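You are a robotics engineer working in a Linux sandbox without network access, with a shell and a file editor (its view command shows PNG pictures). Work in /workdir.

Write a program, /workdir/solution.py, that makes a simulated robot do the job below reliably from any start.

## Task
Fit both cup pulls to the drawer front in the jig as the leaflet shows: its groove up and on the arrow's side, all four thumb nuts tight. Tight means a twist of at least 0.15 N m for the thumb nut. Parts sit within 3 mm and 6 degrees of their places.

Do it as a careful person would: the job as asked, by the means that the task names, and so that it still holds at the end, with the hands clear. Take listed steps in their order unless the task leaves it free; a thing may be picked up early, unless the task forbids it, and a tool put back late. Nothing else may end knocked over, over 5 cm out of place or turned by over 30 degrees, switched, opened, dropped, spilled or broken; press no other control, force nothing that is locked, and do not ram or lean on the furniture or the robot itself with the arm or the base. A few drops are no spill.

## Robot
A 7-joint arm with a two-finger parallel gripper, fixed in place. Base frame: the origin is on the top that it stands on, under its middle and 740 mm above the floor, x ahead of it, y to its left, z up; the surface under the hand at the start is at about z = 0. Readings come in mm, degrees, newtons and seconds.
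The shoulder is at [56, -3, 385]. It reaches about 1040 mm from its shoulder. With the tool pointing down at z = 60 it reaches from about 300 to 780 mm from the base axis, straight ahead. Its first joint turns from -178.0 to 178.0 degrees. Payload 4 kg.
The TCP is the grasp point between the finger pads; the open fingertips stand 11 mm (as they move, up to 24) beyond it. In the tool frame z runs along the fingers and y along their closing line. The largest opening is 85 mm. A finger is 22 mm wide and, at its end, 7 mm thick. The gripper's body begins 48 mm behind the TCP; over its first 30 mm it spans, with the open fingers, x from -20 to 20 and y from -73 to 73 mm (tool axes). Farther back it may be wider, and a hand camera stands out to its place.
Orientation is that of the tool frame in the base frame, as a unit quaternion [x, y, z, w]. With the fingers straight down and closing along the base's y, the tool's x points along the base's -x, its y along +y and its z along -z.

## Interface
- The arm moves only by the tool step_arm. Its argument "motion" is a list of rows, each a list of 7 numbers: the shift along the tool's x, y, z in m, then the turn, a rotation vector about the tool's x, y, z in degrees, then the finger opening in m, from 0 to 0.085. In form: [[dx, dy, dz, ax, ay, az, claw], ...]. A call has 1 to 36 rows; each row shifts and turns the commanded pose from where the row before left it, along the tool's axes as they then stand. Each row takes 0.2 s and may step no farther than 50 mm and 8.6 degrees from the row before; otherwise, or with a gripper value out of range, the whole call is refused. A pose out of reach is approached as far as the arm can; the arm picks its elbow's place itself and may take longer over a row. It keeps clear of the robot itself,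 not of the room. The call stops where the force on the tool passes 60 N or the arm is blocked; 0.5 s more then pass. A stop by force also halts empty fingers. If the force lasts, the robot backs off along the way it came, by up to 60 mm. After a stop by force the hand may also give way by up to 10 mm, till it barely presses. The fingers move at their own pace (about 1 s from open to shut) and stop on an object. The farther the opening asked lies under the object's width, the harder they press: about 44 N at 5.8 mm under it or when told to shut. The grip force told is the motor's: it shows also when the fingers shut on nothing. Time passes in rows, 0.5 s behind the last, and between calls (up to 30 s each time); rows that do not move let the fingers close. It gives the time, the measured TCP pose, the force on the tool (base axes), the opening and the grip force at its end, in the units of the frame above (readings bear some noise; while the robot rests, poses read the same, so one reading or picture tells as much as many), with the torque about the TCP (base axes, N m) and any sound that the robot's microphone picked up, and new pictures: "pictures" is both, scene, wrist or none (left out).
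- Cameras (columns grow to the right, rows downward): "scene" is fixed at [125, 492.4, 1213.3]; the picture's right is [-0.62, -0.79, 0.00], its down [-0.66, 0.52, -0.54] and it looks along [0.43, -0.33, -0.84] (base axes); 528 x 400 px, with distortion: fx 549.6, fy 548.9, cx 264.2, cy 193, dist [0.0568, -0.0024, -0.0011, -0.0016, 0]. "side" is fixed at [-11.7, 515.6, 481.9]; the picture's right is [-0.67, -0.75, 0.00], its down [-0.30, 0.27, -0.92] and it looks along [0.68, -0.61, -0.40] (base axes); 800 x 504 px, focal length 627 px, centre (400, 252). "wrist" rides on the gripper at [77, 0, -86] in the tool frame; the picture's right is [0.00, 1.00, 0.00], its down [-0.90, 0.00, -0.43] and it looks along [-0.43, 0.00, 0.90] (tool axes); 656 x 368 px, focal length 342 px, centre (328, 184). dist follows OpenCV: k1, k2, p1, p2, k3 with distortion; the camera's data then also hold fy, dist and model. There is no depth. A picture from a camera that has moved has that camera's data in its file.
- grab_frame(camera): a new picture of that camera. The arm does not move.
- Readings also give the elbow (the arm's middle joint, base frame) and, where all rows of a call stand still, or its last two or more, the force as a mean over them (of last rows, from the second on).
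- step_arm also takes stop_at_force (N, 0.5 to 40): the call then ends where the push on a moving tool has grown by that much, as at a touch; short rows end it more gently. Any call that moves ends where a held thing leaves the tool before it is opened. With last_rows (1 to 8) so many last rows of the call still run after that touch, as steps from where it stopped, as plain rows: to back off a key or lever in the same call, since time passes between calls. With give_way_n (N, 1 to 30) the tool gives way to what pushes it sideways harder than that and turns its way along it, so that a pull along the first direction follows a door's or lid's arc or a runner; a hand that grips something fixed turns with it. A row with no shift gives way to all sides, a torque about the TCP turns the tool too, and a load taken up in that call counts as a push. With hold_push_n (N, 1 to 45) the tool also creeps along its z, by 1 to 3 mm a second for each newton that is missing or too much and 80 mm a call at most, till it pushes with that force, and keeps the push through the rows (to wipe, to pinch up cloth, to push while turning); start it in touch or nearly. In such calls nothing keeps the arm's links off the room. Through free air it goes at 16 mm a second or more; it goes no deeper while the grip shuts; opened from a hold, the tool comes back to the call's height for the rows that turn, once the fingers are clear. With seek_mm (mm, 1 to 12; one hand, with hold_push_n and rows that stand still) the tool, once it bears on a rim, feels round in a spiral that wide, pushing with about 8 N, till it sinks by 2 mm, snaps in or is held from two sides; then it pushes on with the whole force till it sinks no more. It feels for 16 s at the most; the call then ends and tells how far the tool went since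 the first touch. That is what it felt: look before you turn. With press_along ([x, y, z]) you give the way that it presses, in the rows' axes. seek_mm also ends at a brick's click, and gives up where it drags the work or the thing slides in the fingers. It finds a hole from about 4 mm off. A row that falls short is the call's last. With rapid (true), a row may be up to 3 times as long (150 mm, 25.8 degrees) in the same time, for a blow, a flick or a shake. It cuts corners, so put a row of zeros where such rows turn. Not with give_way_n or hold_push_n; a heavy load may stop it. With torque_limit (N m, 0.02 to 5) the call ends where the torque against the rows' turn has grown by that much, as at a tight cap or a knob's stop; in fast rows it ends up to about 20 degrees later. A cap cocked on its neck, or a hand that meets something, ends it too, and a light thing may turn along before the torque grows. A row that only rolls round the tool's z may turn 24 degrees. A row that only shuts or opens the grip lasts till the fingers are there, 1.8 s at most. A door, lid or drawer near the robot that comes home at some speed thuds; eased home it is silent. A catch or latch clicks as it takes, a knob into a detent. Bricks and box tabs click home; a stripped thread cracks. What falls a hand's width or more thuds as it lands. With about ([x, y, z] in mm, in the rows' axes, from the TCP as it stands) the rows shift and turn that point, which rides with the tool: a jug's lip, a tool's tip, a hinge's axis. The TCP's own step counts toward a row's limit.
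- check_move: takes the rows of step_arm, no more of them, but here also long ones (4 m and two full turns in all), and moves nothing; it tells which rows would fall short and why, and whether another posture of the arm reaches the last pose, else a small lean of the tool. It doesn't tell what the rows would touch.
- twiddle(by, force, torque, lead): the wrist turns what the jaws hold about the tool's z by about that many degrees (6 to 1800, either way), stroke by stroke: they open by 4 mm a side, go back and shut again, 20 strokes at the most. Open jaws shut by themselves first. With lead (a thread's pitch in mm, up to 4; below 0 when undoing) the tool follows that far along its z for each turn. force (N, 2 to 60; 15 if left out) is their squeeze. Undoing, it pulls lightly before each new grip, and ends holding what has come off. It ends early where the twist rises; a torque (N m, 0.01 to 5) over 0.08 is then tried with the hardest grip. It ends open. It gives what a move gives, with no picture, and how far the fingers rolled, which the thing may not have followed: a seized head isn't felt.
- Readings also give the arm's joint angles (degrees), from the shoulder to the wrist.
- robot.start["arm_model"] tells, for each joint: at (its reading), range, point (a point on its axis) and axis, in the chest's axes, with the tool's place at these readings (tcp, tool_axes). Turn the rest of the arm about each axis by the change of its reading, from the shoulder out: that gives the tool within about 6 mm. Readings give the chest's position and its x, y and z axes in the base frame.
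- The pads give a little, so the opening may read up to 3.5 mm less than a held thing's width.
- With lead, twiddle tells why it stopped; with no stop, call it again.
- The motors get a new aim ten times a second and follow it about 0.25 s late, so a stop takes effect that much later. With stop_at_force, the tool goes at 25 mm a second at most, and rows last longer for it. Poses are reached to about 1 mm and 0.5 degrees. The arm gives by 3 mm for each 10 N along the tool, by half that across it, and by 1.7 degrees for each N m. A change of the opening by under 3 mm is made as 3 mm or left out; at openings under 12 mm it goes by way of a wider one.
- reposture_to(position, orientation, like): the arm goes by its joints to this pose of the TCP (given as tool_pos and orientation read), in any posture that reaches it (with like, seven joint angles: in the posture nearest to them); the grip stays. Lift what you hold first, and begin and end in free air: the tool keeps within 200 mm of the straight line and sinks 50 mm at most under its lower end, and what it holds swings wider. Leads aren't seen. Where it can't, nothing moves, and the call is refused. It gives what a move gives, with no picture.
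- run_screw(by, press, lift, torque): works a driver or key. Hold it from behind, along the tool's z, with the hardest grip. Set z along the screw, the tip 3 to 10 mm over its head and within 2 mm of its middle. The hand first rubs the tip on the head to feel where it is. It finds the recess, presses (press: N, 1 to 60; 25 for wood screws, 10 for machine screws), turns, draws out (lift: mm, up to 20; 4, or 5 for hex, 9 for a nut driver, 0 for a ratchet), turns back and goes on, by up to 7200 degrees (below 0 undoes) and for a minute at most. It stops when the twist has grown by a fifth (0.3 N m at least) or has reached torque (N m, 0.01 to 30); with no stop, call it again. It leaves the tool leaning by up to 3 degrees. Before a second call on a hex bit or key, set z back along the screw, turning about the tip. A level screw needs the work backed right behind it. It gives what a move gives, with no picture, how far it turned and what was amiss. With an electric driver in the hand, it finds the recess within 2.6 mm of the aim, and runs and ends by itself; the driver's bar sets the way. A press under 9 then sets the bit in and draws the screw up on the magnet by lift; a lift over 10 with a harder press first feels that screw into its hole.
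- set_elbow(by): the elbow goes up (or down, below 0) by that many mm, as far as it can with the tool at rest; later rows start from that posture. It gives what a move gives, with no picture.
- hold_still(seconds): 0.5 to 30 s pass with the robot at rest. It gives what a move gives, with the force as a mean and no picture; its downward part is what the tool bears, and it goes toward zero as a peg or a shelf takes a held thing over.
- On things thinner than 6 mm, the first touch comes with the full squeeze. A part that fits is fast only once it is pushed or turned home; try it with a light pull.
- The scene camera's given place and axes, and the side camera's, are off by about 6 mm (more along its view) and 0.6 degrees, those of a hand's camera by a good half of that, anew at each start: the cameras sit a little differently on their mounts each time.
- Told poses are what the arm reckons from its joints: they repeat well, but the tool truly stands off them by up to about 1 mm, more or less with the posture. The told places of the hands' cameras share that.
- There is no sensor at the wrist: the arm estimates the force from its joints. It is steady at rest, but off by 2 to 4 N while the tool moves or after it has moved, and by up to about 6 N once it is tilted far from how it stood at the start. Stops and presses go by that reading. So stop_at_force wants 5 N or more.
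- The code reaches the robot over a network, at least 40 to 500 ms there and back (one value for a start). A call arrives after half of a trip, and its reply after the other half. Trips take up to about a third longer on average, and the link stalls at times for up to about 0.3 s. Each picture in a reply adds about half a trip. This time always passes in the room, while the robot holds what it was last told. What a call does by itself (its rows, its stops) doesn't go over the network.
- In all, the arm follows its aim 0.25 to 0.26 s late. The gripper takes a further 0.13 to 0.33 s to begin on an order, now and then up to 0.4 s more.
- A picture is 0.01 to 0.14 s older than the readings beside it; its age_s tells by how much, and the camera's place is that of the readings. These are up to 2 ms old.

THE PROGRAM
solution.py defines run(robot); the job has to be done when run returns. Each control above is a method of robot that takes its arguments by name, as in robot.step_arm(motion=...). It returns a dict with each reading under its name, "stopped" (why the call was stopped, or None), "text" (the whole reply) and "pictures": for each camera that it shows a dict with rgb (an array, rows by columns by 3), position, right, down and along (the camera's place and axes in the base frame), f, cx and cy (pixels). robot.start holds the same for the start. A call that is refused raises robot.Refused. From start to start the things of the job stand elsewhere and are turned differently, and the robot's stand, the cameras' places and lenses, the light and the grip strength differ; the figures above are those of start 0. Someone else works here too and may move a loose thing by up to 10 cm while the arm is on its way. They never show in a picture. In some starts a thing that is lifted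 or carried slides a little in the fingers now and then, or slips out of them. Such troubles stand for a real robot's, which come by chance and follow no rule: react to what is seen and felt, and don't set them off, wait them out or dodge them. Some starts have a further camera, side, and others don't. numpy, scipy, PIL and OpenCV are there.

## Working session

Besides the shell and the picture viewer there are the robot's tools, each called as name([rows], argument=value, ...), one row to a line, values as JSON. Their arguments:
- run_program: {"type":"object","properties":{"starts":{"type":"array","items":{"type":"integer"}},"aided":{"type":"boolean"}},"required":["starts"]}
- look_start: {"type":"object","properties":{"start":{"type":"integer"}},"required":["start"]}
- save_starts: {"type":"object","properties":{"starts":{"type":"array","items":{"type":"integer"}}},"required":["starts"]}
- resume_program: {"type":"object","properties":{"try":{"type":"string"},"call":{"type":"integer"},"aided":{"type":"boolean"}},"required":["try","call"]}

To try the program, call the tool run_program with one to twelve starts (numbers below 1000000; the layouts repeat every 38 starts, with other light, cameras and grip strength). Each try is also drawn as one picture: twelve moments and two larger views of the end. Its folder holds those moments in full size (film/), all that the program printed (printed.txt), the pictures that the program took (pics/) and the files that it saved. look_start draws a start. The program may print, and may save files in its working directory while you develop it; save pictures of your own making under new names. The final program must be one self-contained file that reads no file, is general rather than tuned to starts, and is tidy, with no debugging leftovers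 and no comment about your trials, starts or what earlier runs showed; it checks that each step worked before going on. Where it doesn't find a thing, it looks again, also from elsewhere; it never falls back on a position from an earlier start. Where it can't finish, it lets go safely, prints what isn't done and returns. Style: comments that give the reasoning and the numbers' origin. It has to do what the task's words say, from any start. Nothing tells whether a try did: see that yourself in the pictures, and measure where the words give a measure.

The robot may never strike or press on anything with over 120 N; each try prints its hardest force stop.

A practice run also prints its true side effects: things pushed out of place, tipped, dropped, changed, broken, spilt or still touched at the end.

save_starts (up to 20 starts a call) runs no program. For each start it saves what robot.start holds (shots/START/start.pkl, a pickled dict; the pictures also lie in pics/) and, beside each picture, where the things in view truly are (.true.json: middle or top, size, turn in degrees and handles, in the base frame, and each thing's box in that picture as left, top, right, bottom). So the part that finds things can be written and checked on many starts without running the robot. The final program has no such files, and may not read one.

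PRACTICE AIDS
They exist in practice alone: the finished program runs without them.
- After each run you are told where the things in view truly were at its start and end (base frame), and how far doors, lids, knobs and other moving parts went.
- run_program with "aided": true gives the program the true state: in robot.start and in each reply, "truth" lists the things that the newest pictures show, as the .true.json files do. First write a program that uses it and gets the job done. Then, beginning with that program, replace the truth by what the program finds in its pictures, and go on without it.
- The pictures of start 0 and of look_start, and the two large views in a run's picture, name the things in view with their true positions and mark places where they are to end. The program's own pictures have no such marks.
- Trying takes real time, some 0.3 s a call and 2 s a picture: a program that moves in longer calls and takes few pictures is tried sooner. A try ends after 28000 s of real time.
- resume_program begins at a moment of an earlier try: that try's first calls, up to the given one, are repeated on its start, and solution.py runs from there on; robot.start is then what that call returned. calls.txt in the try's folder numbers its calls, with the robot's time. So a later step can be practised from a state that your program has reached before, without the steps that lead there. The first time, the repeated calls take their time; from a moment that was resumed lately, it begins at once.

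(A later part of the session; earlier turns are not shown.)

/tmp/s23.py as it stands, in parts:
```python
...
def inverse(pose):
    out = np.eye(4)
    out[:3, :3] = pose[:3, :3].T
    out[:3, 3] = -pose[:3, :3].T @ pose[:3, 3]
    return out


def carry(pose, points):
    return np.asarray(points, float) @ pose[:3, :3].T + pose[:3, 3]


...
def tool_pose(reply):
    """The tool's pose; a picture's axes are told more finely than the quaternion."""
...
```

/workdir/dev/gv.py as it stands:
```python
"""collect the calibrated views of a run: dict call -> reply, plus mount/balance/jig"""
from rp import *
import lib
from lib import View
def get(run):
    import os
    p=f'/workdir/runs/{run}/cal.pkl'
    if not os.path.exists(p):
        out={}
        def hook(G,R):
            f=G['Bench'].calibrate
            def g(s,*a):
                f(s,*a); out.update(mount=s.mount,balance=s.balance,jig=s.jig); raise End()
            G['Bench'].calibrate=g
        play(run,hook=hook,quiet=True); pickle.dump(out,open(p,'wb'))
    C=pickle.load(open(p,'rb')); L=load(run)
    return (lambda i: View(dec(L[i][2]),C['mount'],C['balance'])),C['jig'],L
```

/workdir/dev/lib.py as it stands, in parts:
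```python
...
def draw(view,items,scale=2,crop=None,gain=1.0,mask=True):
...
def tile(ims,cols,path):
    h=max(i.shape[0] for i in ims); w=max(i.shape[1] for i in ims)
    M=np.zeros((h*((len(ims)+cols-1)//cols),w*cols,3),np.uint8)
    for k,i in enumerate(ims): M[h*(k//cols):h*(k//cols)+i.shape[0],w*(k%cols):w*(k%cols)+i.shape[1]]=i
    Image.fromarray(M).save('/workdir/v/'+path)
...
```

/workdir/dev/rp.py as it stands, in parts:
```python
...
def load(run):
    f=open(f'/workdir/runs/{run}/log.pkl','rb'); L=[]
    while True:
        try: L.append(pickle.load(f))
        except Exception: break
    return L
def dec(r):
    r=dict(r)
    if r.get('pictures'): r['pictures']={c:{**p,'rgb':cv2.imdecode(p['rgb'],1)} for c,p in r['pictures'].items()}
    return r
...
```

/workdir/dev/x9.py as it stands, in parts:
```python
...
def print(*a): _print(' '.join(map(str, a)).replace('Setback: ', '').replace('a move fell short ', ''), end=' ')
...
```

run_program(starts=[24,25,26,27,28,29,30,32], aided=true)

```text
start 24: the program ran to its end; ended at 1559 s after 333 calls; force stops 0; side effects: none; picture: runs/023_start24/film.png
truly, at the start (base frame, mm): drawer front middle [650.0, -193.0, 27.0], turned -180.0 degrees; copper cup pull middle [915.0, -140.0, 41.0], turned -180.0 degrees; copper cup pull middle [915.0, -25.0, 41.0], turned -180.0 degrees; thick washer middle [415.0, -160.0, 19.0], turned -180.0 degrees; thick washer middle [355.0, -160.0, 19.0], turned -180.0 degrees; thick washer middle [415.0, -105.0, 19.0], turned -180.0 degrees; thick washer middle [355.0, -105.0, 19.0], turned -180.0 degrees; thumb nut middle [411.0, -20.0, 16.0], turned 5.0 degrees; thumb nut middle [355.0, -35.0, 16.0], turned 180.0 degrees; thumb nut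 middle [415.0, 25.0, 16.0], turned 180.0 degrees; thumb nut middle [337.0, 9.0, 16.0], turned -75.0 degrees; drawer leaflet middle [627.0, -383.0, 133.0], turned 175.0 degrees; pull jig middle [650.0, -90.0, 32.0], turned -180.0 degrees; drawer project board middle [650.0, -70.0, 19.0], turned -180.0 degrees
truly, at the end (base frame, mm): drawer front middle [651.0, -91.0, 63.0], turned -180.0 degrees; copper cup pull middle [725.0, -90.0, 57.0], turned -180.0 degrees; copper cup pull middle [575.0, -90.0, 57.0], turned 180.0 degrees; thick washer middle [693.0, -96.0, 72.0], turned 165.0 degrees; thick washer middle [543.0, -96.0, 72.0], turned 171.0 degrees; thick washer middle [757.0, -96.0, 72.0], turned 165.0 degrees; thick washer middle [607.0, -97.0, 72.0], turned 175.0 degrees; thumb nut middle [693.0, -96.0, 80.0], turned -42.0 degrees; thumb nut middle [543.0, -96.0, 80.0], turned 136.0 degrees; thumb nut middle [757.0, -96.0, 80.0], turned 138.0 degrees; thumb nut middle [607.0, -96.0, 80.0], turned -115.0 degrees; pull jig middle [650.0, -90.0, 32.0], turned 180.0 degrees; drawer project board middle [650.0, -70.0, 19.0], turned 180.0 degrees
Done.

start 25: the program ran to its end; ended at 2007 s after 340 calls; force stops 0; side effects: none; picture: runs/023_start25/film.png
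truly, at the start (base frame, mm): drawer front middle [650.0, -93.0, 27.0], turned -180.0 degrees; copper cup pull middle [915.0, -40.0, 41.0], turned -180.0 degrees; copper cup pull middle [915.0, 75.0, 41.0], turned -180.0 degrees; thick washer middle [415.0, -60.0, 19.0], turned -180.0 degrees; thick washer middle [355.0, -60.0, 19.0], turned -180.0 degrees; thick washer middle [415.0, -5.0, 19.0], turned -180.0 degrees; thick washer middle [355.0, -5.0, 19.0], turned -180.0 degrees; thumb nut middle [415.0, 65.0, 16.0], turned 180.0 degrees; thumb nut middle [355.0, 65.0, 16.0], turned 180.0 degrees; thumb nut middle [415.0, 125.0, 16.0], turned 180.0 degrees; thumb nut middle [368.0, 127.0, 16.0], turned -84.0 degrees; drawer leaflet middle [616.0, -284.0, 133.0], turned -175.0 degrees; pull jig middle [650.0, 10.0, 32.0], turned -180.0 degrees
truly, at the end (base frame, mm): drawer front middle [651.0, 10.0, 63.0], turned 180.0 degrees; copper cup pull middle [725.0, 9.0, 57.0], turned 179.0 degrees; copper cup pull middle [575.0, 11.0, 57.0], turned 179.0 degrees; thick washer middle [694.0, 3.0, 72.0], turned 180.0 degrees; thick washer middle [543.0, 5.0, 72.0], turned -156.0 degrees; thick washer middle [758.0, 3.0, 72.0], turned 178.0 degrees; thick washer middle [608.0, 4.0, 72.0], turned -177.0 degrees; thumb nut middle [543.0, 5.0, 80.0], turned 136.0 degrees; thumb nut middle [693.0, 4.0, 80.0], turned 132.0 degrees; thumb nut middle [757.0, 3.0, 80.0], turned 137.0 degrees; thumb nut middle [607.0, 4.0, 80.0], turned -122.0 degrees; pull jig middle [650.0, 10.0, 32.0], turned 180.0 degrees; drawer project board middle [650.0, 30.0, 19.0], turned 180.0 degrees
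Setback: the thumb nut at +43 mm along the jig hasn't come tight.
Setback: the thumb nut at +43 mm along the jig hasn't come tight.
Setback: the thumb nut at -107 mm along the jig hasn't come tight.
Done.

start 26: the program ran to its end; ended at 1580 s after 338 calls; force stops 0; side effects: none; picture: runs/023_start26/film.png
truly, at the start (base frame, mm): drawer front middle [650.0, -143.0, 27.0], turned -180.0 degrees; copper cup pull middle [915.0, -90.0, 41.0], turned -180.0 degrees; copper cup pull middle [915.0, 25.0, 41.0], turned -180.0 degrees; thick washer middle [415.0, -110.0, 19.0], turned -180.0 degrees; thick washer middle [355.0, -110.0, 19.0], turned -180.0 degrees; thick washer middle [415.0, -55.0, 19.0], turned -180.0 degrees; thick washer middle [355.0, -55.0, 19.0], turned -180.0 degrees; thumb nut middle [415.0, 15.0, 16.0], turned 180.0 degrees; thumb nut middle [355.0, 15.0, 16.0], turned 180.0 degrees; thumb nut middle [415.0, 75.0, 16.0], turned 180.0 degrees; thumb nut middle [355.0, 75.0, 16.0], turned 180.0 degrees
truly, at the end (base frame, mm): drawer front middle [651.0, -41.0, 63.0], turned 180.0 degrees; copper cup pull middle [725.0, -41.0, 57.0], turned 180.0 degrees; copper cup pull middle [575.0, -40.0, 57.0], turned 179.0 degrees; thick washer middle [694.0, -47.0, 72.0], turned -179.0 degrees; thick washer middle [544.0, -46.0, 72.0], turned -176.0 degrees; thick washer middle [758.0, -47.0, 72.0], turned 177.0 degrees; thick washer middle [608.0, -47.0, 72.0], turned -178.0 degrees; thumb nut middle [543.0, -46.0, 80.0], turned -144.0 degrees; thumb nut middle [693.0, -46.0, 80.0], turned 162.0 degrees; thumb nut middle [757.0, -47.0, 80.0], turned 141.0 degrees; thumb nut middle [607.0, -46.0, 80.0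], turned 139.0 degrees; pull jig middle [650.0, -40.0, 32.0], turned 180.0 degrees; drawer project board middle [650.0, -20.0, 19.0], turned 180.0 degrees
Setback: a move fell short (stopped in row 5: the held thing left the tool; the commanded pose is now the measured one).
Setback: a move fell short (stopped in row 12: the held thing left the tool; the commanded pose is now the measured one).
Setback: the fingers met something on their way to the thumb nut.
Done.

start 27: the program ran to its end; ended at 1574 s after 321 calls; force stops 0; side effects: none; picture: runs/023_start27/film.png
truly, at the start (base frame, mm): drawer front middle [600.0, -193.0, 27.0], turned -180.0 degrees; copper cup pull middle [865.0, -140.0, 41.0], turned -180.0 degrees; copper cup pull middle [865.0, -25.0, 41.0], turned -180.0 degrees; thick washer middle [365.0, -160.0, 19.0], turned -180.0 degrees; thick washer middle [305.0, -160.0, 19.0], turned -180.0 degrees; thick washer middle [365.0, -105.0, 19.0], turned -180.0 degrees; thick washer middle [305.0, -105.0, 19.0], turned -180.0 degrees; thumb nut middle [365.0, -35.0, 16.0], turned 180.0 degrees; thumb nut middle [305.0, -35.0, 16.0], turned 180.0 degrees; thumb nut middle [365.0, 25.0, 16.0], turned 180.0 degrees; thumb nut middle [305.0, 25.0, 16.0], turned 180.0 degrees; pull jig middle [600.0, -90.0, 32.0], turned -180.0 degrees; drawer project board middle [600.0, -70.0, 19.0], turned -180.0 degrees
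truly, at the end (base frame, mm): drawer front middle [601.0, -90.0, 63.0], turned -179.0 degrees; copper cup pull middle [675.0, -90.0, 57.0], turned -180.0 degrees; copper cup pull middle [525.0, -90.0, 57.0], turned 180.0 degrees; thick washer middle [644.0, -96.0, 72.0], turned 166.0 degrees; thick washer middle [493.0, -97.0, 72.0], turned 172.0 degrees; thick washer middle [708.0, -95.0, 72.0], turned 166.0 degrees; thick washer middle [558.0, -97.0, 72.0], turned 166.0 degrees; thumb nut middle [707.0, -96.0, 80.0], turned 138.0 degrees; thumb nut middle [557.0, -96.0, 80.0], turned 155.0 degrees; thumb nut middle [643.0, -96.0, 80.0], turned 137.0 degrees; thumb nut middle [493.0, -96.0, 80.0], turned 135.0 degrees; pull jig middle [600.0, -90.0, 32.0], turned 180.0 degrees; drawer project board middle [600.0, -70.0, 19.0], turned 180.0 degrees
Done.

start 28: the program ran to its end; ended at 1869 s after 401 calls; force stops 0; side effects: none; picture: runs/023_start28/film.png
truly, at the start (base frame, mm): drawer front middle [600.0, -143.0, 27.0], turned -180.0 degrees; copper cup pull middle [865.0, -90.0, 41.0], turned -180.0 degrees; copper cup pull middle [865.0, 25.0, 41.0], turned -180.0 degrees; thick washer middle [365.0, -110.0, 19.0], turned -180.0 degrees; thick washer middle [305.0, -110.0, 19.0], turned -180.0 degrees; thick washer middle [365.0, -55.0, 19.0], turned -180.0 degrees; thick washer middle [305.0, -55.0, 19.0], turned -180.0 degrees; thumb nut middle [373.0, 9.0, 16.0], turned -94.0 degrees; thumb nut middle [305.0, 15.0, 16.0], turned 180.0 degrees; thumb nut middle [380.0, 80.0, 16.0], turned -92.0 degrees; thumb nut middle [305.0, 75.0, 16.0], turned 180.0 degrees; pull jig middle [600.0, -40.0, 32.0], turned -180.0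 degrees; drawer project board middle [600.0, -20.0, 19.0], turned -180.0 degrees; drawer leaflet middle [487.0, -332.0, 133.0], turned 174.0 degrees
truly, at the end (base frame, mm): drawer front middle [601.0, -40.0, 63.0], turned -180.0 degrees; copper cup pull middle [675.0, -40.0, 57.0], turned -180.0 degrees; copper cup pull middle [526.0, -41.0, 57.0], turned -180.0 degrees; thick washer middle [644.0, -46.0, 72.0], turned -179.0 degrees; thick washer middle [494.0, -47.0, 72.0], turned 166.0 degrees; thick washer middle [708.0, -46.0, 72.0], turned -173.0 degrees; thick washer middle [558.0, -47.0, 72.0], turned 173.0 degrees; thumb nut middle [643.0, -46.0, 80.0], turned -112.0 degrees; thumb nut middle [558.0, -47.0, 80.0], turned 140.0 degrees; thumb nut middle [707.0, -46.0, 80.0], turned -129.0 degrees; thumb nut middle [494.0, -47.0, 80.0], turned 123.0 degrees; pull jig middle [600.0, -40.0, 32.0], turned 180.0 degrees; drawer project board middle [600.0, -20.0, 19.0], turned 180.0 degrees
Setback: a move fell short (stopped in row 5: the held thing left the tool; the commanded pose is now the measured one).
Done.

start 29: the program ran to its end; ended at 1541 s after 339 calls; force stops 0; side effects: none; picture: runs/023_start29/film.png
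truly, at the start (base frame, mm): drawer front middle [600.0, -143.0, 27.0], turned -180.0 degrees; copper cup pull middle [865.0, -90.0, 41.0], turned -180.0 degrees; copper cup pull middle [865.0, 25.0, 41.0], turned -180.0 degrees; thick washer middle [365.0, -110.0, 19.0], turned -180.0 degrees; thick washer middle [305.0, -110.0, 19.0], turned -180.0 degrees; thick washer middle [365.0, -55.0, 19.0], turned -180.0 degrees; thick washer middle [305.0, -55.0, 19.0], turned -180.0 degrees; thumb nut middle [365.0, 15.0, 16.0], turned 180.0 degrees; thumb nut middle [305.0, 15.0, 16.0], turned 180.0 degrees; thumb nut middle [365.0, 75.0, 16.0], turned 180.0 degrees; thumb nut middle [313.0, 59.0, 16.0], turned 148.0 degrees
truly, at the end (base frame, mm): drawer front middle [601.0, -40.0, 63.0], turned -180.0 degrees; copper cup pull middle [675.0, -39.0, 57.0], turned -180.0 degrees; copper cup pull middle [525.0, -40.0, 57.0], turned -180.0 degrees; thick washer middle [643.0, -46.0, 72.0], turned 164.0 degrees; thick washer middle [493.0, -46.0, 72.0], turned 158.0 degrees; thick washer middle [707.0, -46.0, 72.0], turned 172.0 degrees; thick washer middle [557.0, -46.0, 72.0], turned 177.0 degrees; thumb nut middle [707.0, -45.0, 80.0], turned 143.0 degrees; thumb nut middle [557.0, -46.0, 80.0], turned 144.0 degrees; thumb nut middle [643.0, -46.0, 80.0], turned 124.0 degrees; thumb nut middle [493.0, -46.0, 80.0], turned 98.0 degrees; pull jig middle [600.0, -40.0, 32.0], turned 180.0 degrees; drawer project board middle [600.0, -20.0, 19.0], turned 180.0 degrees
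Done.

start 30: the program ran to its end; ended at 1660 s after 309 calls; force stops 0; side effects: none; picture: runs/023_start30/film.png
truly, at the start (base frame, mm): drawer front middle [650.0, -143.0, 27.0], turned -180.0 degrees; copper cup pull middle [915.0, -90.0, 41.0], turned -180.0 degrees; copper cup pull middle [915.0, 25.0, 41.0], turned -180.0 degrees; thick washer middle [415.0, -110.0, 19.0], turned -180.0 degrees; thick washer middle [355.0, -110.0, 19.0], turned -180.0 degrees; thick washer middle [415.0, -55.0, 19.0], turned -180.0 degrees; thick washer middle [355.0, -55.0, 19.0], turned -180.0 degrees; thumb nut middle [415.0, 15.0, 16.0], turned 180.0 degrees; thumb nut middle [355.0, 15.0, 16.0], turned 180.0 degrees; thumb nut middle [406.0, 57.0, 16.0], turned -160.0 degrees; thumb nut middle [355.0, 75.0, 16.0], turned 180.0 degrees; pull jig middle [650.0, -40.0, 32.0], turned -180.0 degrees; drawer project board middle [650.0, -20.0, 19.0], turned -180.0 degrees; drawer leaflet middle [588.0, -337.0, 133.0], turned -178.0 degrees
truly, at the end (base frame, mm): drawer front middle [652.0, -41.0, 63.0], turned 180.0 degrees; copper cup pull middle [726.0, -41.0, 57.0], turned 180.0 degrees; copper cup pull middle [576.0, -40.0, 57.0], turned 180.0 degrees; thick washer middle [694.0, -46.0, 72.0], turned -178.0 degrees; thick washer middle [544.0, -46.0, 72.0], turned 175.0 degrees; thick washer middle [758.0, -47.0, 72.0], turned -179.0 degrees; thick washer middle [608.0, -46.0, 72.0], turned 176.0 degrees; thumb nut middle [758.0, -47.0, 80.0], turned -156.0 degrees; thumb nut middle [608.0, -46.0, 80.0], turned 153.0 degrees; thumb nut middle [694.0, -46.0, 80.0], turned 163.0 degrees; thumb nut middle [544.0, -46.0, 80.0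], turned 125.0 degrees; pull jig middle [650.0, -40.0, 32.0], turned 180.0 degrees; drawer project board middle [650.0, -20.0, 19.0], turned 180.0 degrees
Done.

start 32: the program ran to its end; ended at 1833 s after 467 calls; force stops 0; side effects: none; picture: runs/023_start32/film.png
truly, at the start (base frame, mm): drawer front middle [600.0, -143.0, 27.0], turned -180.0 degrees; copper cup pull middle [865.0, -90.0, 41.0], turned -180.0 degrees; copper cup pull middle [865.0, 25.0, 41.0], turned -180.0 degrees; thick washer middle [365.0, -110.0, 19.0], turned -180.0 degrees; thick washer middle [305.0, -110.0, 19.0], turned -180.0 degrees; thick washer middle [365.0, -55.0, 19.0], turned -180.0 degrees; thick washer middle [305.0, -55.0, 19.0], turned -180.0 degrees; thumb nut middle [365.0, 15.0, 16.0], turned 180.0 degrees; thumb nut middle [305.0, 15.0, 16.0], turned 180.0 degrees; thumb nut middle [353.0, 65.0, 16.0], turned 100.0 degrees; thumb nut middle [305.0, 75.0, 16.0], turned 180.0 degrees; pull jig middle [600.0, -40.0, 32.0], turned -180.0 degrees; drawer project board middle [600.0, -20.0, 19.0], turned -180.0 degrees
truly, at the end (base frame, mm): drawer front middle [602.0, -40.0, 63.0], turned -180.0 degrees; copper cup pull middle [676.0, -40.0, 57.0], turned 180.0 degrees; copper cup pull middle [526.0, -40.0, 57.0], turned 180.0 degrees; thick washer middle [644.0, -46.0, 72.0], turned 178.0 degrees; thick washer middle [495.0, -46.0, 72.0], turned -168.0 degrees; thick washer middle [708.0, -46.0, 72.0], turned 179.0 degrees; thick washer middle [559.0, -47.0, 72.0], turned 179.0 degrees; thumb nut middle [708.0, -46.0, 80.0], turned 155.0 degrees; thumb nut middle [558.0, -47.0, 80.0], turned 139.0 degrees; thumb nut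 middle [644.0, -46.0, 80.0], turned 53.0 degrees; thumb nut middle [494.0, -46.0, 80.0], turned 140.0 degrees; pull jig middle [601.0, -40.0, 32.0], turned 180.0 degrees; drawer project board middle [601.0, -20.0, 19.0], turned -180.0 degrees
Setback: the thumb nut at -43 mm along the jig doesn't go in.
Setback: a move fell short (stopped in row 1: the held thing left the tool; the commanded pose is now the measured one).
Done.
```

```bash
cd /workdir/dev; cat tw.py; python tw.py 023_start25 | cut -c1-250
```

```text
from rp import *
for run in sys.argv[1:]:
    L=load(run); print(run)
    for i,(n,k,r) in enumerate(L):
        if n=='twiddle' and 'refused' not in r:
            p=L[i-1][2]; J=lambda r:np.array(r['joint angles']).round().astype(int)[[2,4,6]]
            print('  #%d by%.0f'%(i,k['by']),J(p),'->',J(r),'%.0fs'%(r['time']-p['time']),r['fingers rolled'],'d',(np.array(r['tool_pos'])-p['tool_pos']).round(1),(r['stopped'] or '')[:60])
023_start25
  #170 by900 [-10  10  72] -> [ 18 -19 -98] 62s 900.0 d [-0.9 -1.3 -1.2] 
  #173 by900 [-10  11  71] -> [ 16 -17 -98] 63s 900.0 d [-1.7 -2.2 -1.2] 
  #176 by900 [-12  12  71] -> [ 0  0 -4] 76s 608.0 d [-1.5 -0.4 -0.8] the twist at the wrist rose to the torque asked for
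  #202 by900 [-17  17  65] -> [ 23 -24 -91] 63s 900.0 d [-0.5  0.9 -1.3] 
  #205 by900 [-17  18  65] -> [ 23 -24 -91] 62s 900.0 d [-0.4  0.  -0.8] 
  #208 by900 [-17  18  64] -> [  6  -6 -27] 60s 620.0 d [0.2 0.5 0.2] the twist at the wrist rose to the torque asked for
  #233 by900 [-19  22  58] -> [ 25 -29 -82] 63s 900.0 d [-1.2 -1.2 -0.1] 
  #236 by900 [-19  21  59] -> [ 26 -28 -84] 63s 900.0 d [ 0.2 -0.6 -1.3] 
  #239 by900 [-19  22  58] -> [  42  -45 -140] 35s 410.0 d [-0.3 -0.3 -1.1] the twist at the wrist rose to the torque asked for
  #269 by900 [-24  30  49] -> [ 25 -31 -78] 62s 900.0 d [ 0.2 -1.5 -1.2] 
  #272 by900 [-20  25  55] -> [ 26 -33 -76] 63s 900.0 d [ 0.  -0.7 -0.8] 
  #275 by900 [-18  24  56] -> [ 30 -36 -85] 32s 371.0 d [ 0.5  0.9 -0.3] the twist at the wrist rose to the torque asked for
  #282 by720 [-17  18  69] -> [ 10 -10 -63] 53s 469.0 d [ 0.1 -0.5 -1.9] the twist at the wrist rose to the torque asked for
  #289 by720 [-16  17  66] -> [ 23 -24 -89] 66s 720.0 d [-0.5  0.9 -1.3] 
  #298 by720 [-14  15  66] -> [ 23 -24 -90] 61s 720.0 d [-0.1  0.6 -2.2] 
  #307 by720 [-14  14  67] -> [  4  -5 -11] 52s 401.0 d [ 0.2  0.3 -2.3] the twist at the wrist rose to the torque asked for
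  #314 by720 [-17  19  61] -> [ 15 -17 -44] 50s 474.0 d [-0.3  0.6 -2. ] the twist at the wrist rose to the torque asked for
  #321 by900 [-18  23  55] -> [  48  -53 -160] 72s 821.0 d [-0.1 -0.4  0.2] 
  #325 by96 [-20  26  53] -> [  4  -6 -16] 8s 96.0 d [-0.6 -0.3 -0.3] 
  #334 by883 [-17  22  57] -> [ 18 -23 -44] 32s 320.0 d [ 0.5 -0.7 -0.3] the twist at the wrist rose to the torque asked for
```

```bash
cd /workdir/dev; cat > tw2.py <<'EOF'
from rp import *
for run in sys.argv[1:]:
    L=load(run); print(run)
    def nut(i,step,p):
        while 0<i<len(L):
            T=[t for t in L[i][2].get('truth',[]) if 'nut' in t['name'] and np.hypot(*(np.array(t['centre'][:2])-p[:2]))<6]
            if L[i][2].get('pictures') and T: return '%s/%.0f'%(T[0]['centre'][2],T[0]['yaw'])
            i+=step
    out=[]
    for i,(n,k,r) in enumerate(L):
        if n=='twiddle' and 'refused' not in r:
            p=np.array(r['tool_pos']); s=r['stopped'] or ''
            out.append('x%.0f z%.1f %d%s%s'%(p[0],L[i-1][2]['tool_pos'][2],r['fingers rolled'],'T' if 'asked' in s else s[:60],' [%s>%s]'%(nut(i,-1,p),nut(i,1,p)) if s or k['by']<900 else ''))
    print('  '+' | '.join(out))
EOF
python tw2.py 023_start2{4,5,6,7,8,9} 023_start3{0,2}; python - <<'EOF'
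from rp import *
L=load('023_start25')
for i in (176,282,289,298): print(L[i][2]['text'][:700]); print()
EOF
```

```text
023_start24
  x758 z105.6 900 | x757 z103.6 900 | x756 z102.7 382T [85.0/165>80.0/142] | x694 z105.3 900 | x694 z103.4 900 | x694 z102.0 376T [85.0/-10>80.0/-34] | x607 z104.9 900 | x608 z103.6 900 | x607 z101.9 360T [85.0/-90>80.0/-115] | x544 z105.8 900 | x543 z103.6 900 | x544 z101.9 370T [85.0/165>80.0/143] | x756 z100.2 1T [80.0/142>80.0/138] | x692 z100.5 2T [80.0/-34>80.0/-42] | x607 z100.9 2T [80.0/-114>80.0/-115] | x543 z100.5 2T [80.0/143>80.0/136]
023_start25
  x756 z105.2 900 | x755 z103.3 900 | x756 z102.0 608T [85.0/162>80.0/142] | x692 z105.0 900 | x692 z103.5 900 | x693 z102.5 620T [85.0/164>80.0/147] | x606 z105.8 900 | x606 z105.3 900 | x606 z103.5 410T [85.0/-99>80.0/-118] | x542 z105.2 900 | x542 z103.9 900 | x542 z103.2 371T [85.0/163>80.0/145] | x756 z99.3 469T [80.0/142>80.0/137] | x691 z99.7 720 [80.0/146>80.0/140] | x692 z100.2 720 [80.0/140>80.0/135] | x692 z100.0 401T [80.0/135>80.0/132] | x606 z100.5 474T [80.0/-118>80.0/-122] | x542 z100.7 821 | x542 z100.6 96 [80.0/145>80.0/137] | x543 z100.7 320T [80.0/137>80.0/136]
023_start26
  x757 z104.7 900 | x758 z104.2 900 | x758 z101.9 382T [85.0/166>80.0/143] | x693 z105.0 900 | x694 z103.1 900 | x693 z101.1 376T [85.0/-172>80.0/166] | x607 z104.9 900 | x607 z102.8 900 | x608 z101.4 386T [85.0/165>80.0/141] | x543 z105.3 900 | x543 z103.6 900 | x544 z101.8 370T [85.0/-118>80.0/-143] | x758 z99.3 1T [80.0/143>80.0/141] | x694 z99.6 12T [80.0/166>80.0/162] | x607 z100.8 2T [80.0/141>80.0/139] | x543 z99.8 21T [80.0/-143>80.0/-144]
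023_start27
  x707 z105.9 900 | x707 z104.8 900 | x707 z102.9 366T [85.0/165>80.0/144] | x644 z105.2 900 | x644 z103.5 900 | x643 z102.7 386T [85.0/165>80.0/139] | x557 z106.0 900 | x557 z104.1 900 | x558 z102.5 370T [85.0/179>80.0/151] | x493 z105.4 900 | x492 z103.9 900 | x494 z101.5 380T [85.0/165>80.0/140] | x708 z100.9 2T [80.0/144>80.0/138] | x643 z101.1 2T [80.0/139>80.0/137] | x558 z101.7 2T [80.0/151>80.0/155] | x494 z101.0 2T [80.0/140>80.0/135]
023_start28
  x707 z105.4 900 | x708 z103.3 900 | x707 z101.7 366T [85.0/-105>80.0/-126] | x644 z105.0 900 | x643 z103.8 900 | x643 z101.5 361T [85.0/-89>80.0/-115] | x557 z105.4 900 | x558 z103.9 900 | x558 z103.0 370T [85.0/165>80.0/144] | x494 z105.9 900 | x494 z103.4 900 | x494 z100.8 379T [85.0/151>80.0/123] | x706 z100.1 2T [80.0/-126>80.0/-129] | x643 z100.9 2T [80.0/-115>80.0/-113] | x558 z101.3 2T [80.0/144>80.0/140] | x495 z101.1 2T [80.0/123>80.0/123]
023_start29
  x707 z104.8 900 | x706 z103.1 900 | x706 z101.8 366T [85.0/168>80.0/147] | x644 z104.9 900 | x643 z103.1 900 | x643 z101.3 361T [85.0/151>80.0/127] | x557 z105.0 900 | x557 z105.3 900 | x557 z102.8 370T [85.0/174>80.0/151] | x492 z104.9 900 | x493 z102.9 900 | x494 z100.9 380T [85.0/123>80.0/99] | x707 z99.4 2T [80.0/147>80.0/143] | x643 z99.4 21T [80.0/126>80.0/124] | x557 z100.6 2T [80.0/151>80.0/144] | x493 z100.8 1T [80.0/100>80.0/98]
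023_start30
  x757 z105.4 900 | x757 z103.8 900 | x758 z102.2 409T [85.0/-135>80.0/-155] | x693 z105.1 900 | x694 z104.5 900 | x694 z103.2 403T [85.0/-175>80.0/163] | x608 z105.1 900 | x608 z104.7 900 | x607 z103.8 388T [85.0/174>80.0/154] | x544 z105.1 900 | x544 z105.0 900 | x545 z104.1 587 | x544 z103.8 45T [85.0/151>80.0/126] | x758 z99.6 30T [80.0/-155>80.0/-156] | x694 z100.0 39T [80.0/164>80.0/163] | x608 z100.6 50T [80.0/155>80.0/153] | x544 z99.7 49T [80.0/126>80.0/125]
023_start32
  x707 z104.0 900 | x707 z102.1 900 | x707 z99.9 366T [85.0/179>80.0/155] | x643 z104.6 900 | x643 z101.3 900 | x643 z100.2 361T [85.0/84>80.0/59] | x558 z104.7 900 | x558 z102.5 900 | x558 z99.9 370T [85.0/164>80.0/143] | x494 z104.7 900 | x494 z102.5 900 | x494 z100.1 380T [85.0/166>80.0/143] | x707 z100.0 15T [80.0/155>80.0/155] | x643 z99.4 2T [80.0/60>80.0/53] | x558 z99.6 2T [80.0/143>80.0/139] | x494 z100.2 2T [80.0/143>80.0/140]
time: 670.3
tool_pos: [756.4, 3.6, 101.2]
orientation: [1.0, -0.029, -0.002, 0.001]
contact_force: [-0.7, 0.1, -0.3]
mean force: [-0.72, 0.08, -0.36]
torque: [0.16, -0.32, -0.04]
grip_width: 32.8
gripper_force: 0.0
joint angles: [0.3, 72.1, 0.4, 37.0, -0.3, 71.0, -3.5]
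elbow: [461.1, -3.1, 514.0]
chest position: [0.0, 0.0, 384.8]
chest axes: [[1.0, 0.0, 0.0], [0.0, 1.0, 0.0], [0.0, 0.0, 1.0]]
fingers rolled: 608.0
strokes: 9
stopped: the twist at the wrist rose to the torque asked for

time: 1497.4
tool_pos: [756.0, 2.3, 97.4]
orientation: [0.834, -0.551, 0.002, 0.0]
contact_force: [-2.3, 0.2, 2.2]
mean force: [-2.32, 0.25, 2.17]
torque: [0.06, -0.48, 0.05]
grip_width: 32.8
gripper_force: 0.0
joint angles: [2.9, 71.8, 9.7, 38.7, -9.7, 69.7, -63.3]
elbow: [460.1, 14.7, 515.0]
chest position: [0.0, 0.0, 384.8]
chest axes: [[1.0, 0.0, 0.0], [0.0, 1.0, 0.0], [0.0, 0.0, 1.0]]
fingers rolled: 469.0
strokes: 5
stopped: the twist at the wrist rose to the torque asked for

time: 1583.6
tool_pos: [691.4, 3.6, 98.4]
orientation: [-0.625, 0.781, 0.0, 0.001]
contact_force: [-0.9, -0.7, 2.4]
mean force: [-0.9, -0.91, 2.53]
torque: [0.44, -0.35, -0.04]
grip_width: 32.8
gripper_force: 0.0
joint angles: [10.1, 62.8, 22.6, 63.0, -23.8, 58.4, -89.1]
elbow: [431.0, 59.9, 575.0]
chest position: [0.0, 0.0, 384.8]
chest axes: [[1.0, 0.0, 0.0], [0.0, 1.0, 0.0], [0.0, 0.0, 1.0]]
fingers rolled: 720.0
strokes: 6

time: 1673.1
tool_pos: [691.8, 3.3, 98.0]
orientation: [-0.618, 0.786, 0.002, -0.001]
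contact_force: [-2.0, -1.6, 0.1]
mean force: [-1.91, -1.43, 0.16]
torque: [0.31, -0.53, 0.17]
grip_width: 33.5
gripper_force: 0.0
joint angles: [10.1, 63.1, 23.0, 62.5, -24.2, 58.9, -89.6]
elbow: [432.2, 60.0, 572.9]
chest position: [0.0, 0.0, 384.8]
chest axes: [[1.0, 0.0, 0.0], [0.0, 1.0, 0.0], [0.0, 0.0, 1.0]]
fingers rolled: 720.0
strokes: 5
```

```bash
cd /workdir/dev; python - <<'EOF'
from rp import *
for s in (24,25,26,27,28,29,30,32):
    L=load('023_start%d'%s)
    F=[(r['grip_width'],r['gripper_force']) for n,k,r in L[1:] if n=='step_arm' and 'refused' not in r and k['motion'][-1][6]==0]
    out=[]
    for w in (18,21.7,42,58):
        f=[(a,b) for a,b in F if w-3<a<w+0.3 and b>5]
        if f: out.append('%.1f/%.0fN'%tuple(np.median(f,0)))
    print(s,out,'side' if 'side' in L[0][2].get('pictures',{}) else '')
    for i,(n,k,r) in enumerate(L):
        if 'left the tool' in (r.get('stopped') or ''):
            print('    slip #%d'%i,np.array(r['tool_pos']),'w before',L[i-1][2]['grip_width'],'after',r['grip_width'],r.get('sound',''),[l for l in r['text'].split('\n') if 'sound' in l or 'heard' in l])
EOF
grep -n "twiddle" x*.py | head -20
```

```text
24 ['18.1/42N', '21.1/42N', '41.6/41N', '58.0/41N'] 
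25 ['18.0/23N', '21.6/23N', '41.8/23N', '58.0/23N'] 
26 ['18.0/33N', '21.2/33N', '42.1/32N', '58.0/33N'] 
    slip #253 [477.8 -32.8 105. ] w before 22.0 after 0.0  []
    slip #264 [ 542.7 -106.7  137.6] w before 22.0 after 0.0  ['heard: thud']
27 ['17.9/44N', '21.3/44N', '41.4/42N', '58.1/43N'] 
28 ['18.0/44N', '21.2/44N', '41.6/42N', '58.0/43N'] 
    slip #88 [ 600.3 -107.7  123.2] w before 58.0 after 20.8  []
29 ['18.2/36N', '21.4/36N', '41.6/35N', '58.1/35N'] 
30 ['18.0/28N', '21.2/28N', '42.0/28N', '58.0/28N'] 
32 ['18.0/39N', '21.1/39N', '41.5/38N', '58.0/38N'] 
    slip #392 [309.4  75.9  47.4] w before 21.1 after 0.0  []
x2.py:27:            a.use('twiddle',by=720,lead=0.8,torque=0.25); say(a.reply['text']); a.claw=a.width
x3.py:4:        a.use('twiddle',by=120,lead=0.8,torque=tq); say(tq,a.reply['fingers rolled'],a.reply['strokes'],a.reply['stopped'],[k for k in a.reply if 'sound' in k].__repr__()); a.claw=a.width
```

```bash
cd /workdir/dev; (timeout 560 python -u rp.py 023_start32 > /tmp/r32.txt 2>&1 &) ; timeout 560 python -u rp.py 023_start26 > /tmp/r26.txt 2>&1; sleep 20; grep -n -B3 -A12 "left the tool" /tmp/r26.txt | cut -c1-170 | head -70
```

```text
89-#245  sits True (0.3 -0.3 0.4|91.2 1.5 2.6)
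90-#247 measure thumb nut (415.7 14.8 22.1|-90.1 0.9 0.4) true [415.  15.  16.] y180.0 t0
91-#251  took lean 0 roll 2 w 22.0 cost 0 off (-0.5 -0.0 -0.1|0.0 0.0 0.0)
92:   #253 step_arm {} [477.8 -32.8 105. ] w 0.0 F [-2.5  2.2  0.7]  stopped in row 5: the held thing left the tool
93:Setback: a move fell short (stopped in row 5: the held thing left the tool; the commanded pose is now the measured one).
94-#256 jig (650.4 -40.1 -0.2|0.0 0.0 -0.0)
95-#258 measure thumb nut (454.3 -11.5 21.8|-0.2 -0.0 0.0) true [454. -11.  16.] y177.0 t0
96-#262  took lean 0 roll -1 w 22.0 cost 0 off (-0.1 0.0 0.2|0.0 0.0 0.0)
97:   #264 step_arm {} [ 542.7 -106.7  137.6] w 0.0 F [-1.1  3.5 -0.1]  stopped in row 12: the held thing left the tool
98:Setback: a move fell short (stopped in row 12: the held thing left the tool; the commanded pose is now the measured one).
99-#266 jig (650.4 -40.1 -0.2|0.0 0.0 -0.0)
100-#268 measure thumb nut (540.4 -104.0 21.2|-0.0 3.4 -3.4) true [ 540. -104.   16.] y148.0 t0
101-   #270 step_arm {'stop_at_force': 6.0} [ 541.1 -104.6   42.5] w 31.3 F [-2.3  2.3  1.5]  stopped in row 6: touch
102-Setback: the fingers met something on their way to the thumb nut.
103-#274 jig (650.4 -40.1 -0.2|0.0 0.0 -0.0)
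104-#276 measure thumb nut (540.3 -104.3 21.7|-90.6 -2.0 1.6) true [ 540. -104.   16.] y148.0 t0
105-#280  took lean 0 roll 82 w 22.0 cost 60 off (0.5 0.0 -1.5|0.0 0.0 0.0)
106-#283  seat (0.7 -0.1 0.0|-0.0 -0.0 0.0)
107-   #288 step_arm {'stop_at_force': 6.0} [545.  -46.3 119.4] w 22.0 F [-0.3  3.4  0.5]  stopped in row 5: touch
108-   #290 step_arm {'stop_at_force': 6.0} [544.6 -46.8 112.2] w 22.0 F [-1.3  3.9 -0.8]  stopped in row 5: touch
109-#290  in (0.7 -0.8 5.4|-90.3 -0.1 0.2)
110-#295 measure thumb nut (544.4 -46.8 91.2|-150.8 -0.5 1.4) true [544. -47.  85.] y-118.0 t0
```

```bash
cd /workdir/dev; sleep 30; grep -n -B22 -A22 "go in" /tmp/r32.txt | cut -c1-150 | grep -v "touch" | head -70; grep -c touch /tmp/r32.txt; python - <<'EOF'
from rp import *
from collections import Counter
c=Counter()
for s in (24,25,26,27,28,29,30,32):
    for n,k,r in load('023_start%d'%s): 
        if r.get('heard'): c[(s,n,str(r['heard']))]+=1
print(c)
EOF
```

```text
72-#247 measure thumb nut (707.1 -45.0 86.3|-90.2 0.6 0.7) true [707. -46.  80.] y155.0 t0
73-#247  sits True (-0.0 0.4 0.3|-90.0 0.6 0.7)
74-#249 measure thumb nut (352.9 65.2 21.5|-89.4 0.1 3.7) true [353.  65.  16.] y101.0 t0
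75-#253  took lean 0 roll -3 w 22.1 cost 0 off (0.2 0.0 0.4|0.0 0.0 0.0)
76-#256  seat (0.4 0.1 0.0|0.1 -0.0 0.0)
78-#261  in (0.3 0.3 5.1|-90.0 -0.1 0.1)
79-#266 measure thumb nut (643.1 -44.9 90.7|-90.2 0.9 -0.0) true [643. -46.  85.] y84.0 t0
80-#266  sits True (-0.1 0.3 4.7|-90.0 0.9 -0.0)
81-   #269 twiddle {'by': 900.0, 'lead': 0.8, 'torque': 0.25} [642.7 -44.4 101.6] w 31.9 F [-0.4  0.   1.6] 900.0 
82-   #272 twiddle {'by': 900.0, 'lead': 0.8, 'torque': 0.25} [642.9 -44.7 100.4] w 31.9 F [1.7 0.  2.7] 900.0 
83-   #275 twiddle {'by': 900.0, 'lead': 0.8, 'torque': 0.25} [642.9 -44.7  99. ] w 31.9 F [ 0.4 -0.7  1.6] 361.0 the twist at the wrist rose to the t
84-#279 measure thumb nut (642.4 -44.7 85.8|-90.1 -0.5 -0.4) true [643. -45.  80.] y59.0 t0
85-#279  sits True (-0.8 0.5 -0.3|-90.0 -0.5 -0.4)
86-#281 measure thumb nut (305.3 15.4 21.3|0.2 1.4 -1.3) true [305.  15.  16.] y-180.0 t0
87-#285  took lean 10 roll 3 w 22.1 cost 10 off (-1.1 0.0 -0.4|0.0 0.0 0.0)
88-#288  seat (1.5 -0.8 0.0|0.1 -0.0 0.0)
90-#306  seat (0.7 -1.1 0.0|0.1 -0.0 0.0)
92-#324  seat (0.9 -1.0 0.0|0.1 -0.0 0.0)
94:Setback: the thumb nut at -43 mm along the jig doesn't go in.
96-#350 jig (600.6 -40.9 -0.4|-0.0 0.0 -0.0)
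97-#352 measure thumb nut (710.3 72.1 21.1|-179.5 0.7 1.4) true [711.  71.  16.] y177.0 t0
98-#356  took lean 0 roll -7 w 21.1 cost 0 off (-0.2 -0.0 -0.6|0.0 0.0 0.0)
99-#359  seat (0.8 0.4 0.0|0.0 -0.0 0.0)
102-#367  in (1.0 0.7 4.6|-90.0 0.3 0.1)
103-#372 measure thumb nut (558.9 -46.2 91.0|-0.2 0.2 -0.7) true [559. -47.  85.] y164.0 t0
104-#372  sits True (1.3 0.7 4.9|-0.1 0.2 -0.7)
105-   #375 twiddle {'by': 900.0, 'lead': 0.8, 'torque': 0.25} [558.3 -46.7 102.7] w 32.9 F [1.3 2.1 2.3] 900.0 
106-   #378 twiddle {'by': 900.0, 'lead': 0.8, 'torque': 0.25} [558.  -45.7  99.5] w 33.6 F [-1.   2.6  0.9] 900.0 
107-   #381 twiddle {'by': 900.0, 'lead': 0.8, 'torque': 0.25} [558.5 -47.   98.4] w 33.1 F [0.  0.9 3.3] 370.0 the twist at the wrist rose to the tor
108-#385 measure thumb nut (558.1 -46.2 86.0|-0.1 0.7 -0.7) true [558. -47.  80.] y143.0 t0
109-#385  sits True (0.6 0.7 -0.1|-0.1 0.7 -0.7)
110-#387 measure thumb nut (305.4 75.0 21.2|-60.3 -0.6 0.5) true [306.  75.  16.] y-180.0 t0
111-#391  took lean 0 roll 0 w 21.1 cost 20 off (0.2 0.0 -0.1|0.0 0.0 0.0)
112-   #392 step_arm {} [309.4  75.9  47.4] w 0.0 F [-1.3 -0.1  0.9]  stopped in row 1: the held thing left the tool
113-Setback: a move fell short (stopped in row 1: the held thing left the tool; the commanded pose is now the measured one).
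114-#395 jig (600.6 -40.9 -0.4|-0.0 0.0 -0.0)
115-#397 measure thumb nut (305.2 75.5 21.3|0.3 -0.2 -0.9) true [305.  75.  16.] y-178.0 t0
116-#401  took lean 0 roll 2 w 21.1 cost 20 off (-0.1 -0.0 -0.7|0.0 0.0 0.0)
19
Counter({(26, 'step_arm', 'thud'): 1})
```

```bash
cd /workdir/dev; python - <<'EOF'
from rp import *
L=load('023_start32')
for i in list(range(283,345)):
    n,k,r=L[i]
    T=[(t['name'][-3:],t['centre'],t.get('tilt')) for t in r.get('truth',[]) if r.get('pictures') and abs(t['centre'][0]-558)<15 and abs(t['centre'][1]+46)<15 and t['centre'][2]>70]
    print(i,np.array(r['tool_pos']),r['grip_width'],np.array(r['contact_force']),'stop' if r['stopped'] else '',T)
EOF
```

```text
283 [307.2  15.9  35.6] 31.2 [-0.6  0.8  1.6]  []
284 [307.3  15.9  35.7] 22.1 [-0.2  0.8  1.9]  []
285 [307.9  15.8  47.6] 22.1 [-0.5  0.4  1.7]  []
286 [307.8  15.6  49.6] 22.1 [-0.3  0.9  0.9]  []
287 [ 559.2 -105.8  138.2] 22.1 [-1.8  0.5  1.3]  [('her', [557.0, -47.0, 72.0], 0)]
288 [558.9 -45.5 137.7] 22.1 [-1.3 -0.5  1.1]  [('her', [557.0, -47.0, 72.0], 0), ('nut', [557.0, -46.0, 110.0], 1)]
289 [560.9 -45.9 117.2] 22.1 [-1.5  0.7  0.5]  []
290 [560.3 -45.4 113. ] 22.1 [-1.   0.8  1.2] stop []
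291 [560.4 -45.5 113. ] 22.1 [-5.4  2.4  8. ]  []
292 [560.5 -45.4 112.9] 22.1 [-5.3  1.   7.8]  []
293 [560.4 -45.4 113. ] 22.1 [-1.8  0.   6.6]  []
294 [560.4 -45.6 113. ] 22.1 [-0.9  2.1  6.5]  []
295 [560.6 -45.7 113. ] 22.1 [-5.8  3.7  8.3]  []
296 [560.7 -45.6 112.9] 22.1 [-8.2  0.8  9.2]  []
297 [560.6 -45.5 112.9] 22.1 [-3.1 -1.1  7.3]  []
298 [560.5 -45.6 112.9] 22.1 [0.1 1.5 6.3]  []
299 [560.8 -45.9 112.9] 22.1 [-4.4  4.8  7.8]  []
300 [561.  -45.6 112.6] 22.1 [-9.5  1.5 11. ]  []
301 [560.8 -45.4 112.7] 22.1 [-5.1 -2.7  7.3]  []
302 [560.6 -45.6 112.7] 22.1 [1.8 0.9 4.8]  []
303 [561.6 -46.3 122.5] 22.1 [-0.4  0.1 -0.7]  []
304 [561.4 -46.2 127.7] 22.1 [ 0.   0.  -0.7]  []
305 [ 561.2 -106.5  138. ] 22.1 [1.5 1.1 0.2]  [('her', [558.0, -47.0, 72.0], 0)]
306 [561.4 -45.7 137.6] 22.1 [-1.5  0.7  1.1]  [('her', [558.0, -47.0, 72.0], 0), ('nut', [559.0, -47.0, 110.0], 0)]
307 [560.3 -46.  117.1] 22.1 [-0.8  1.6  1.5]  []
308 [560.2 -45.8 112.8] 22.1 [-0.8  1.4  2.2] stop []
309 [560.3 -46.  112.8] 22.1 [-3.9  4.2  9.1]  []
310 [560.4 -45.9 112.8] 22.1 [-4.   0.9  9. ]  []
311 [560.4 -45.9 112.8] 22.1 [-1.6  0.9  8.3]  []
312 [560.7 -46.  112.8] 22.1 [-0.3  3.5  7.9]  []
313 [561.1 -45.9 112.6] 22.1 [-4.1  4.4  9.2]  []
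314 [561.4 -45.8 112.6] 22.1 [-5.2  1.4  9.4]  []
315 [561.2 -45.7 112.7] 22.1 [-0.8 -1.1  7.6]  []
316 [561.1 -45.8 112.7] 22.1 [1.9 2.8 6.9]  []
317 [561.3 -46.1 112.7] 22.1 [-1.6  5.3  8.6]  []
318 [561.5 -45.9 112.6] 22.1 [-6.6  1.9 10.1]  []
319 [561.4 -45.7 112.6] 22.1 [-2.7 -2.4  8.4]  []
320 [560.9 -45.8 112.6] 22.1 [ 2.  -0.2  7.2]  []
321 [561.1 -46.2 122.4] 22.1 [ 0.5 -0.8  0.9]  []
322 [561.5 -46.6 127.2] 22.1 [-0.2 -0.8  0.7]  []
323 [ 560.3 -106.3  137.6] 22.1 [-1.7 -0.3  0.2]  [('her', [558.0, -47.0, 72.0], 0)]
324 [560.4 -46.3 137.9] 22.1 [ 0.8 -0.1 -1.2]  [('her', [558.0, -47.0, 72.0], 0), ('nut', [558.0, -47.0, 110.0], 0)]
325 [560.5 -46.4 117.2] 22.1 [ 0.8 -0.6 -1.3]  []
326 [560.2 -45.3 117.6] 22.1 [-0.7 -0.7 -0.6]  []
327 [560.4 -46.  117. ] 22.1 [-1.2  0.   0.1]  []
328 [560.2 -46.  117.3] 22.1 [-1.6  0.6  0.7]  []
329 [560.2 -45.6 112.8] 22.1 [0.1 1.1 1.5] stop []
330 [560.4 -46.3 112.7] 22.1 [-2.5  3.9  8.2]  []
331 [560.7 -46.  112.6] 22.1 [-3.4  1.8  8.5]  []
332 [560.7 -46.  112.6] 22.1 [1.1 1.8 6.6]  []
333 [560.7 -46.1 112.7] 22.1 [1.1 3.1 6.9]  []
334 [560.9 -46.2 112.6] 22.1 [-2.4  3.9  8.4]  []
335 [561.5 -46.  112.6] 22.1 [-3.2  1.4  8.6]  []
336 [561.3 -46.  112.6] 22.1 [ 1.2 -0.4  6.7]  []
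337 [561.2 -46.1 112.6] 22.1 [4.1 2.6 6.2]  []
338 [561.5 -46.4 112.6] 22.1 [-0.1  6.1  8.2]  []
339 [561.6 -46.2 112.5] 22.1 [-5.1  2.7  9.7]  []
340 [561.5 -46.  112.6] 22.1 [-1.  -1.6  8.2]  []
341 [559.8 -46.2 112.5] 22.1 [3.5 2.  6.7]  []
342 [560.3 -47.5 121.8] 22.1 [ 0.6 -0.5  1.4]  []
343 [560.  -47.4 127.9] 22.1 [-0.6 -1.   1.8]  []
344 [713.7  71.6  54.7] 22.1 [-0.2 -0.1  0.6]  [('her', [558.0, -47.0, 72.0], 0)]
```

```bash
cd /workdir/dev; cat > sl2.py <<'EOF'
"""slides by truth: offset of held thing in tool frame at each picture"""
from rp import *
import lib
for run in sys.argv[1:]:
    L=load(run); out=[]; 
    for i,(n,k,r) in enumerate(L):
        if n=='step_arm' and r.get('pictures') and k['motion'][-1][6]==0 and r['grip_width']>10:
            P=lib.tool_pose(dec(r)); T=[(lib.carry(lib.inverse(P),t['centre']),t) for t in r.get('truth',[]) if 'jig' not in t['name']]
            T=[(q,t) for q,t in T if np.linalg.norm(q-(0,0,15))<32]
            if T:
                q,t=min(T,key=lambda a:np.linalg.norm(a[0]-(0,0,15))); out.append('%d%s(%.0f,%.0f)t%d'%(i,t['name'].split()[-1][0],q[0],q[2],t['tilt']))
    print(run,' '.join(out))
EOF
python sl2.py 023_start32 023_start26 023_start28 020_start10 020_start7; python - <<'EOF'
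import gv
from lib import *
V,jig,L=gv.get('023_start32')
tile([draw(V(i),[],3,(228,120,428,300),mask=False) for i in (256,287,288)],3,'a.png')
EOF
```

```text
023_start32 21p(1,4)t0 23p(1,5)t0 41p(1,5)t0 43p(1,4)t1 63p(-1,10)t0 65p(-1,10)t2 87p(1,5)t0 89p(2,5)t0 109p(2,5)t0 111p(2,5)t0 129f(0,11)t0 130f(0,12)t0 147w(-0,20)t1 148w(-0,19)t1 165w(0,19)t1 166w(-1,20)t1 185w(-0,20)t1 186w(0,21)t1 203w(-0,21)t1 204w(0,22)t1 222n(0,20)t1 223n(1,20)t1 255n(-1,19)t1 256n(-0,20)t1 287n(3,27)t1 288n(3,28)t1 305n(3,28)t0 306n(2,28)t0 323n(2,28)t0 324n(2,28)t0 344n(2,28)t0 358n(1,20)t0 359n(0,20)t0 403n(-4,20)t1 404n(-3,20)t1
023_start26 21p(2,5)t0 23p(2,5)t1 49p(2,5)t0 51p(1,5)t0 66f(0,12)t0 67f(0,12)t0 83w(0,20)t1 84w(1,19)t1 103w(-0,20)t1 104w(0,19)t1 118w(-0,19)t3 119w(-0,20)t3 140w(-0,19)t1 141w(-0,20)t1 159n(-1,20)t0 160n(-1,22)t1 191n(-0,20)t1 192n(-0,20)t0 221n(-1,20)t0 222n(-1,20)t0 282n(-1,27)t2 283n(-1,27)t2
023_start28 21p(1,5)t0 23p(2,6)t2 41p(1,4)t1 43p(2,5)t1 61p(1,5)t0 63p(1,4)t2 98f(-1,13)t0 99f(-0,13)t0 164w(-0,18)t1 165w(-1,17)t2 192w(-0,20)t1 193w(-1,20)t1 222w(0,20)t1 223w(-1,20)t1 240w(-1,20)t1 241w(-1,20)t1 256n(-1,20)t1 257n(-1,20)t1 286n(0,20)t1 287n(-0,20)t1 318n(0,21)t1 319n(0,21)t1 350n(-4,20)t0 351n(-4,20)t0
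020_start10 21p(2,4)t0 36p(0,5)t0 57f(0,12)t0 73w(1,19)t1 90w(1,19)t1 105w(-0,22)t1 122w(1,20)t1 139n(-0,19)t1 192n(0,20)t0 233n(1,20)t1 262n(0,20)t1
020_start7 21p(2,5)t0 37p(1,5)t0 55f(0,11)t0 76w(0,20)t1 91w(0,20)t0 105w(-1,21)t1 123w(-1,21)t1 139n(-0,20)t0 169n(1,20)t0 199n(-0,21)t0 229n(-4,21)t1
```

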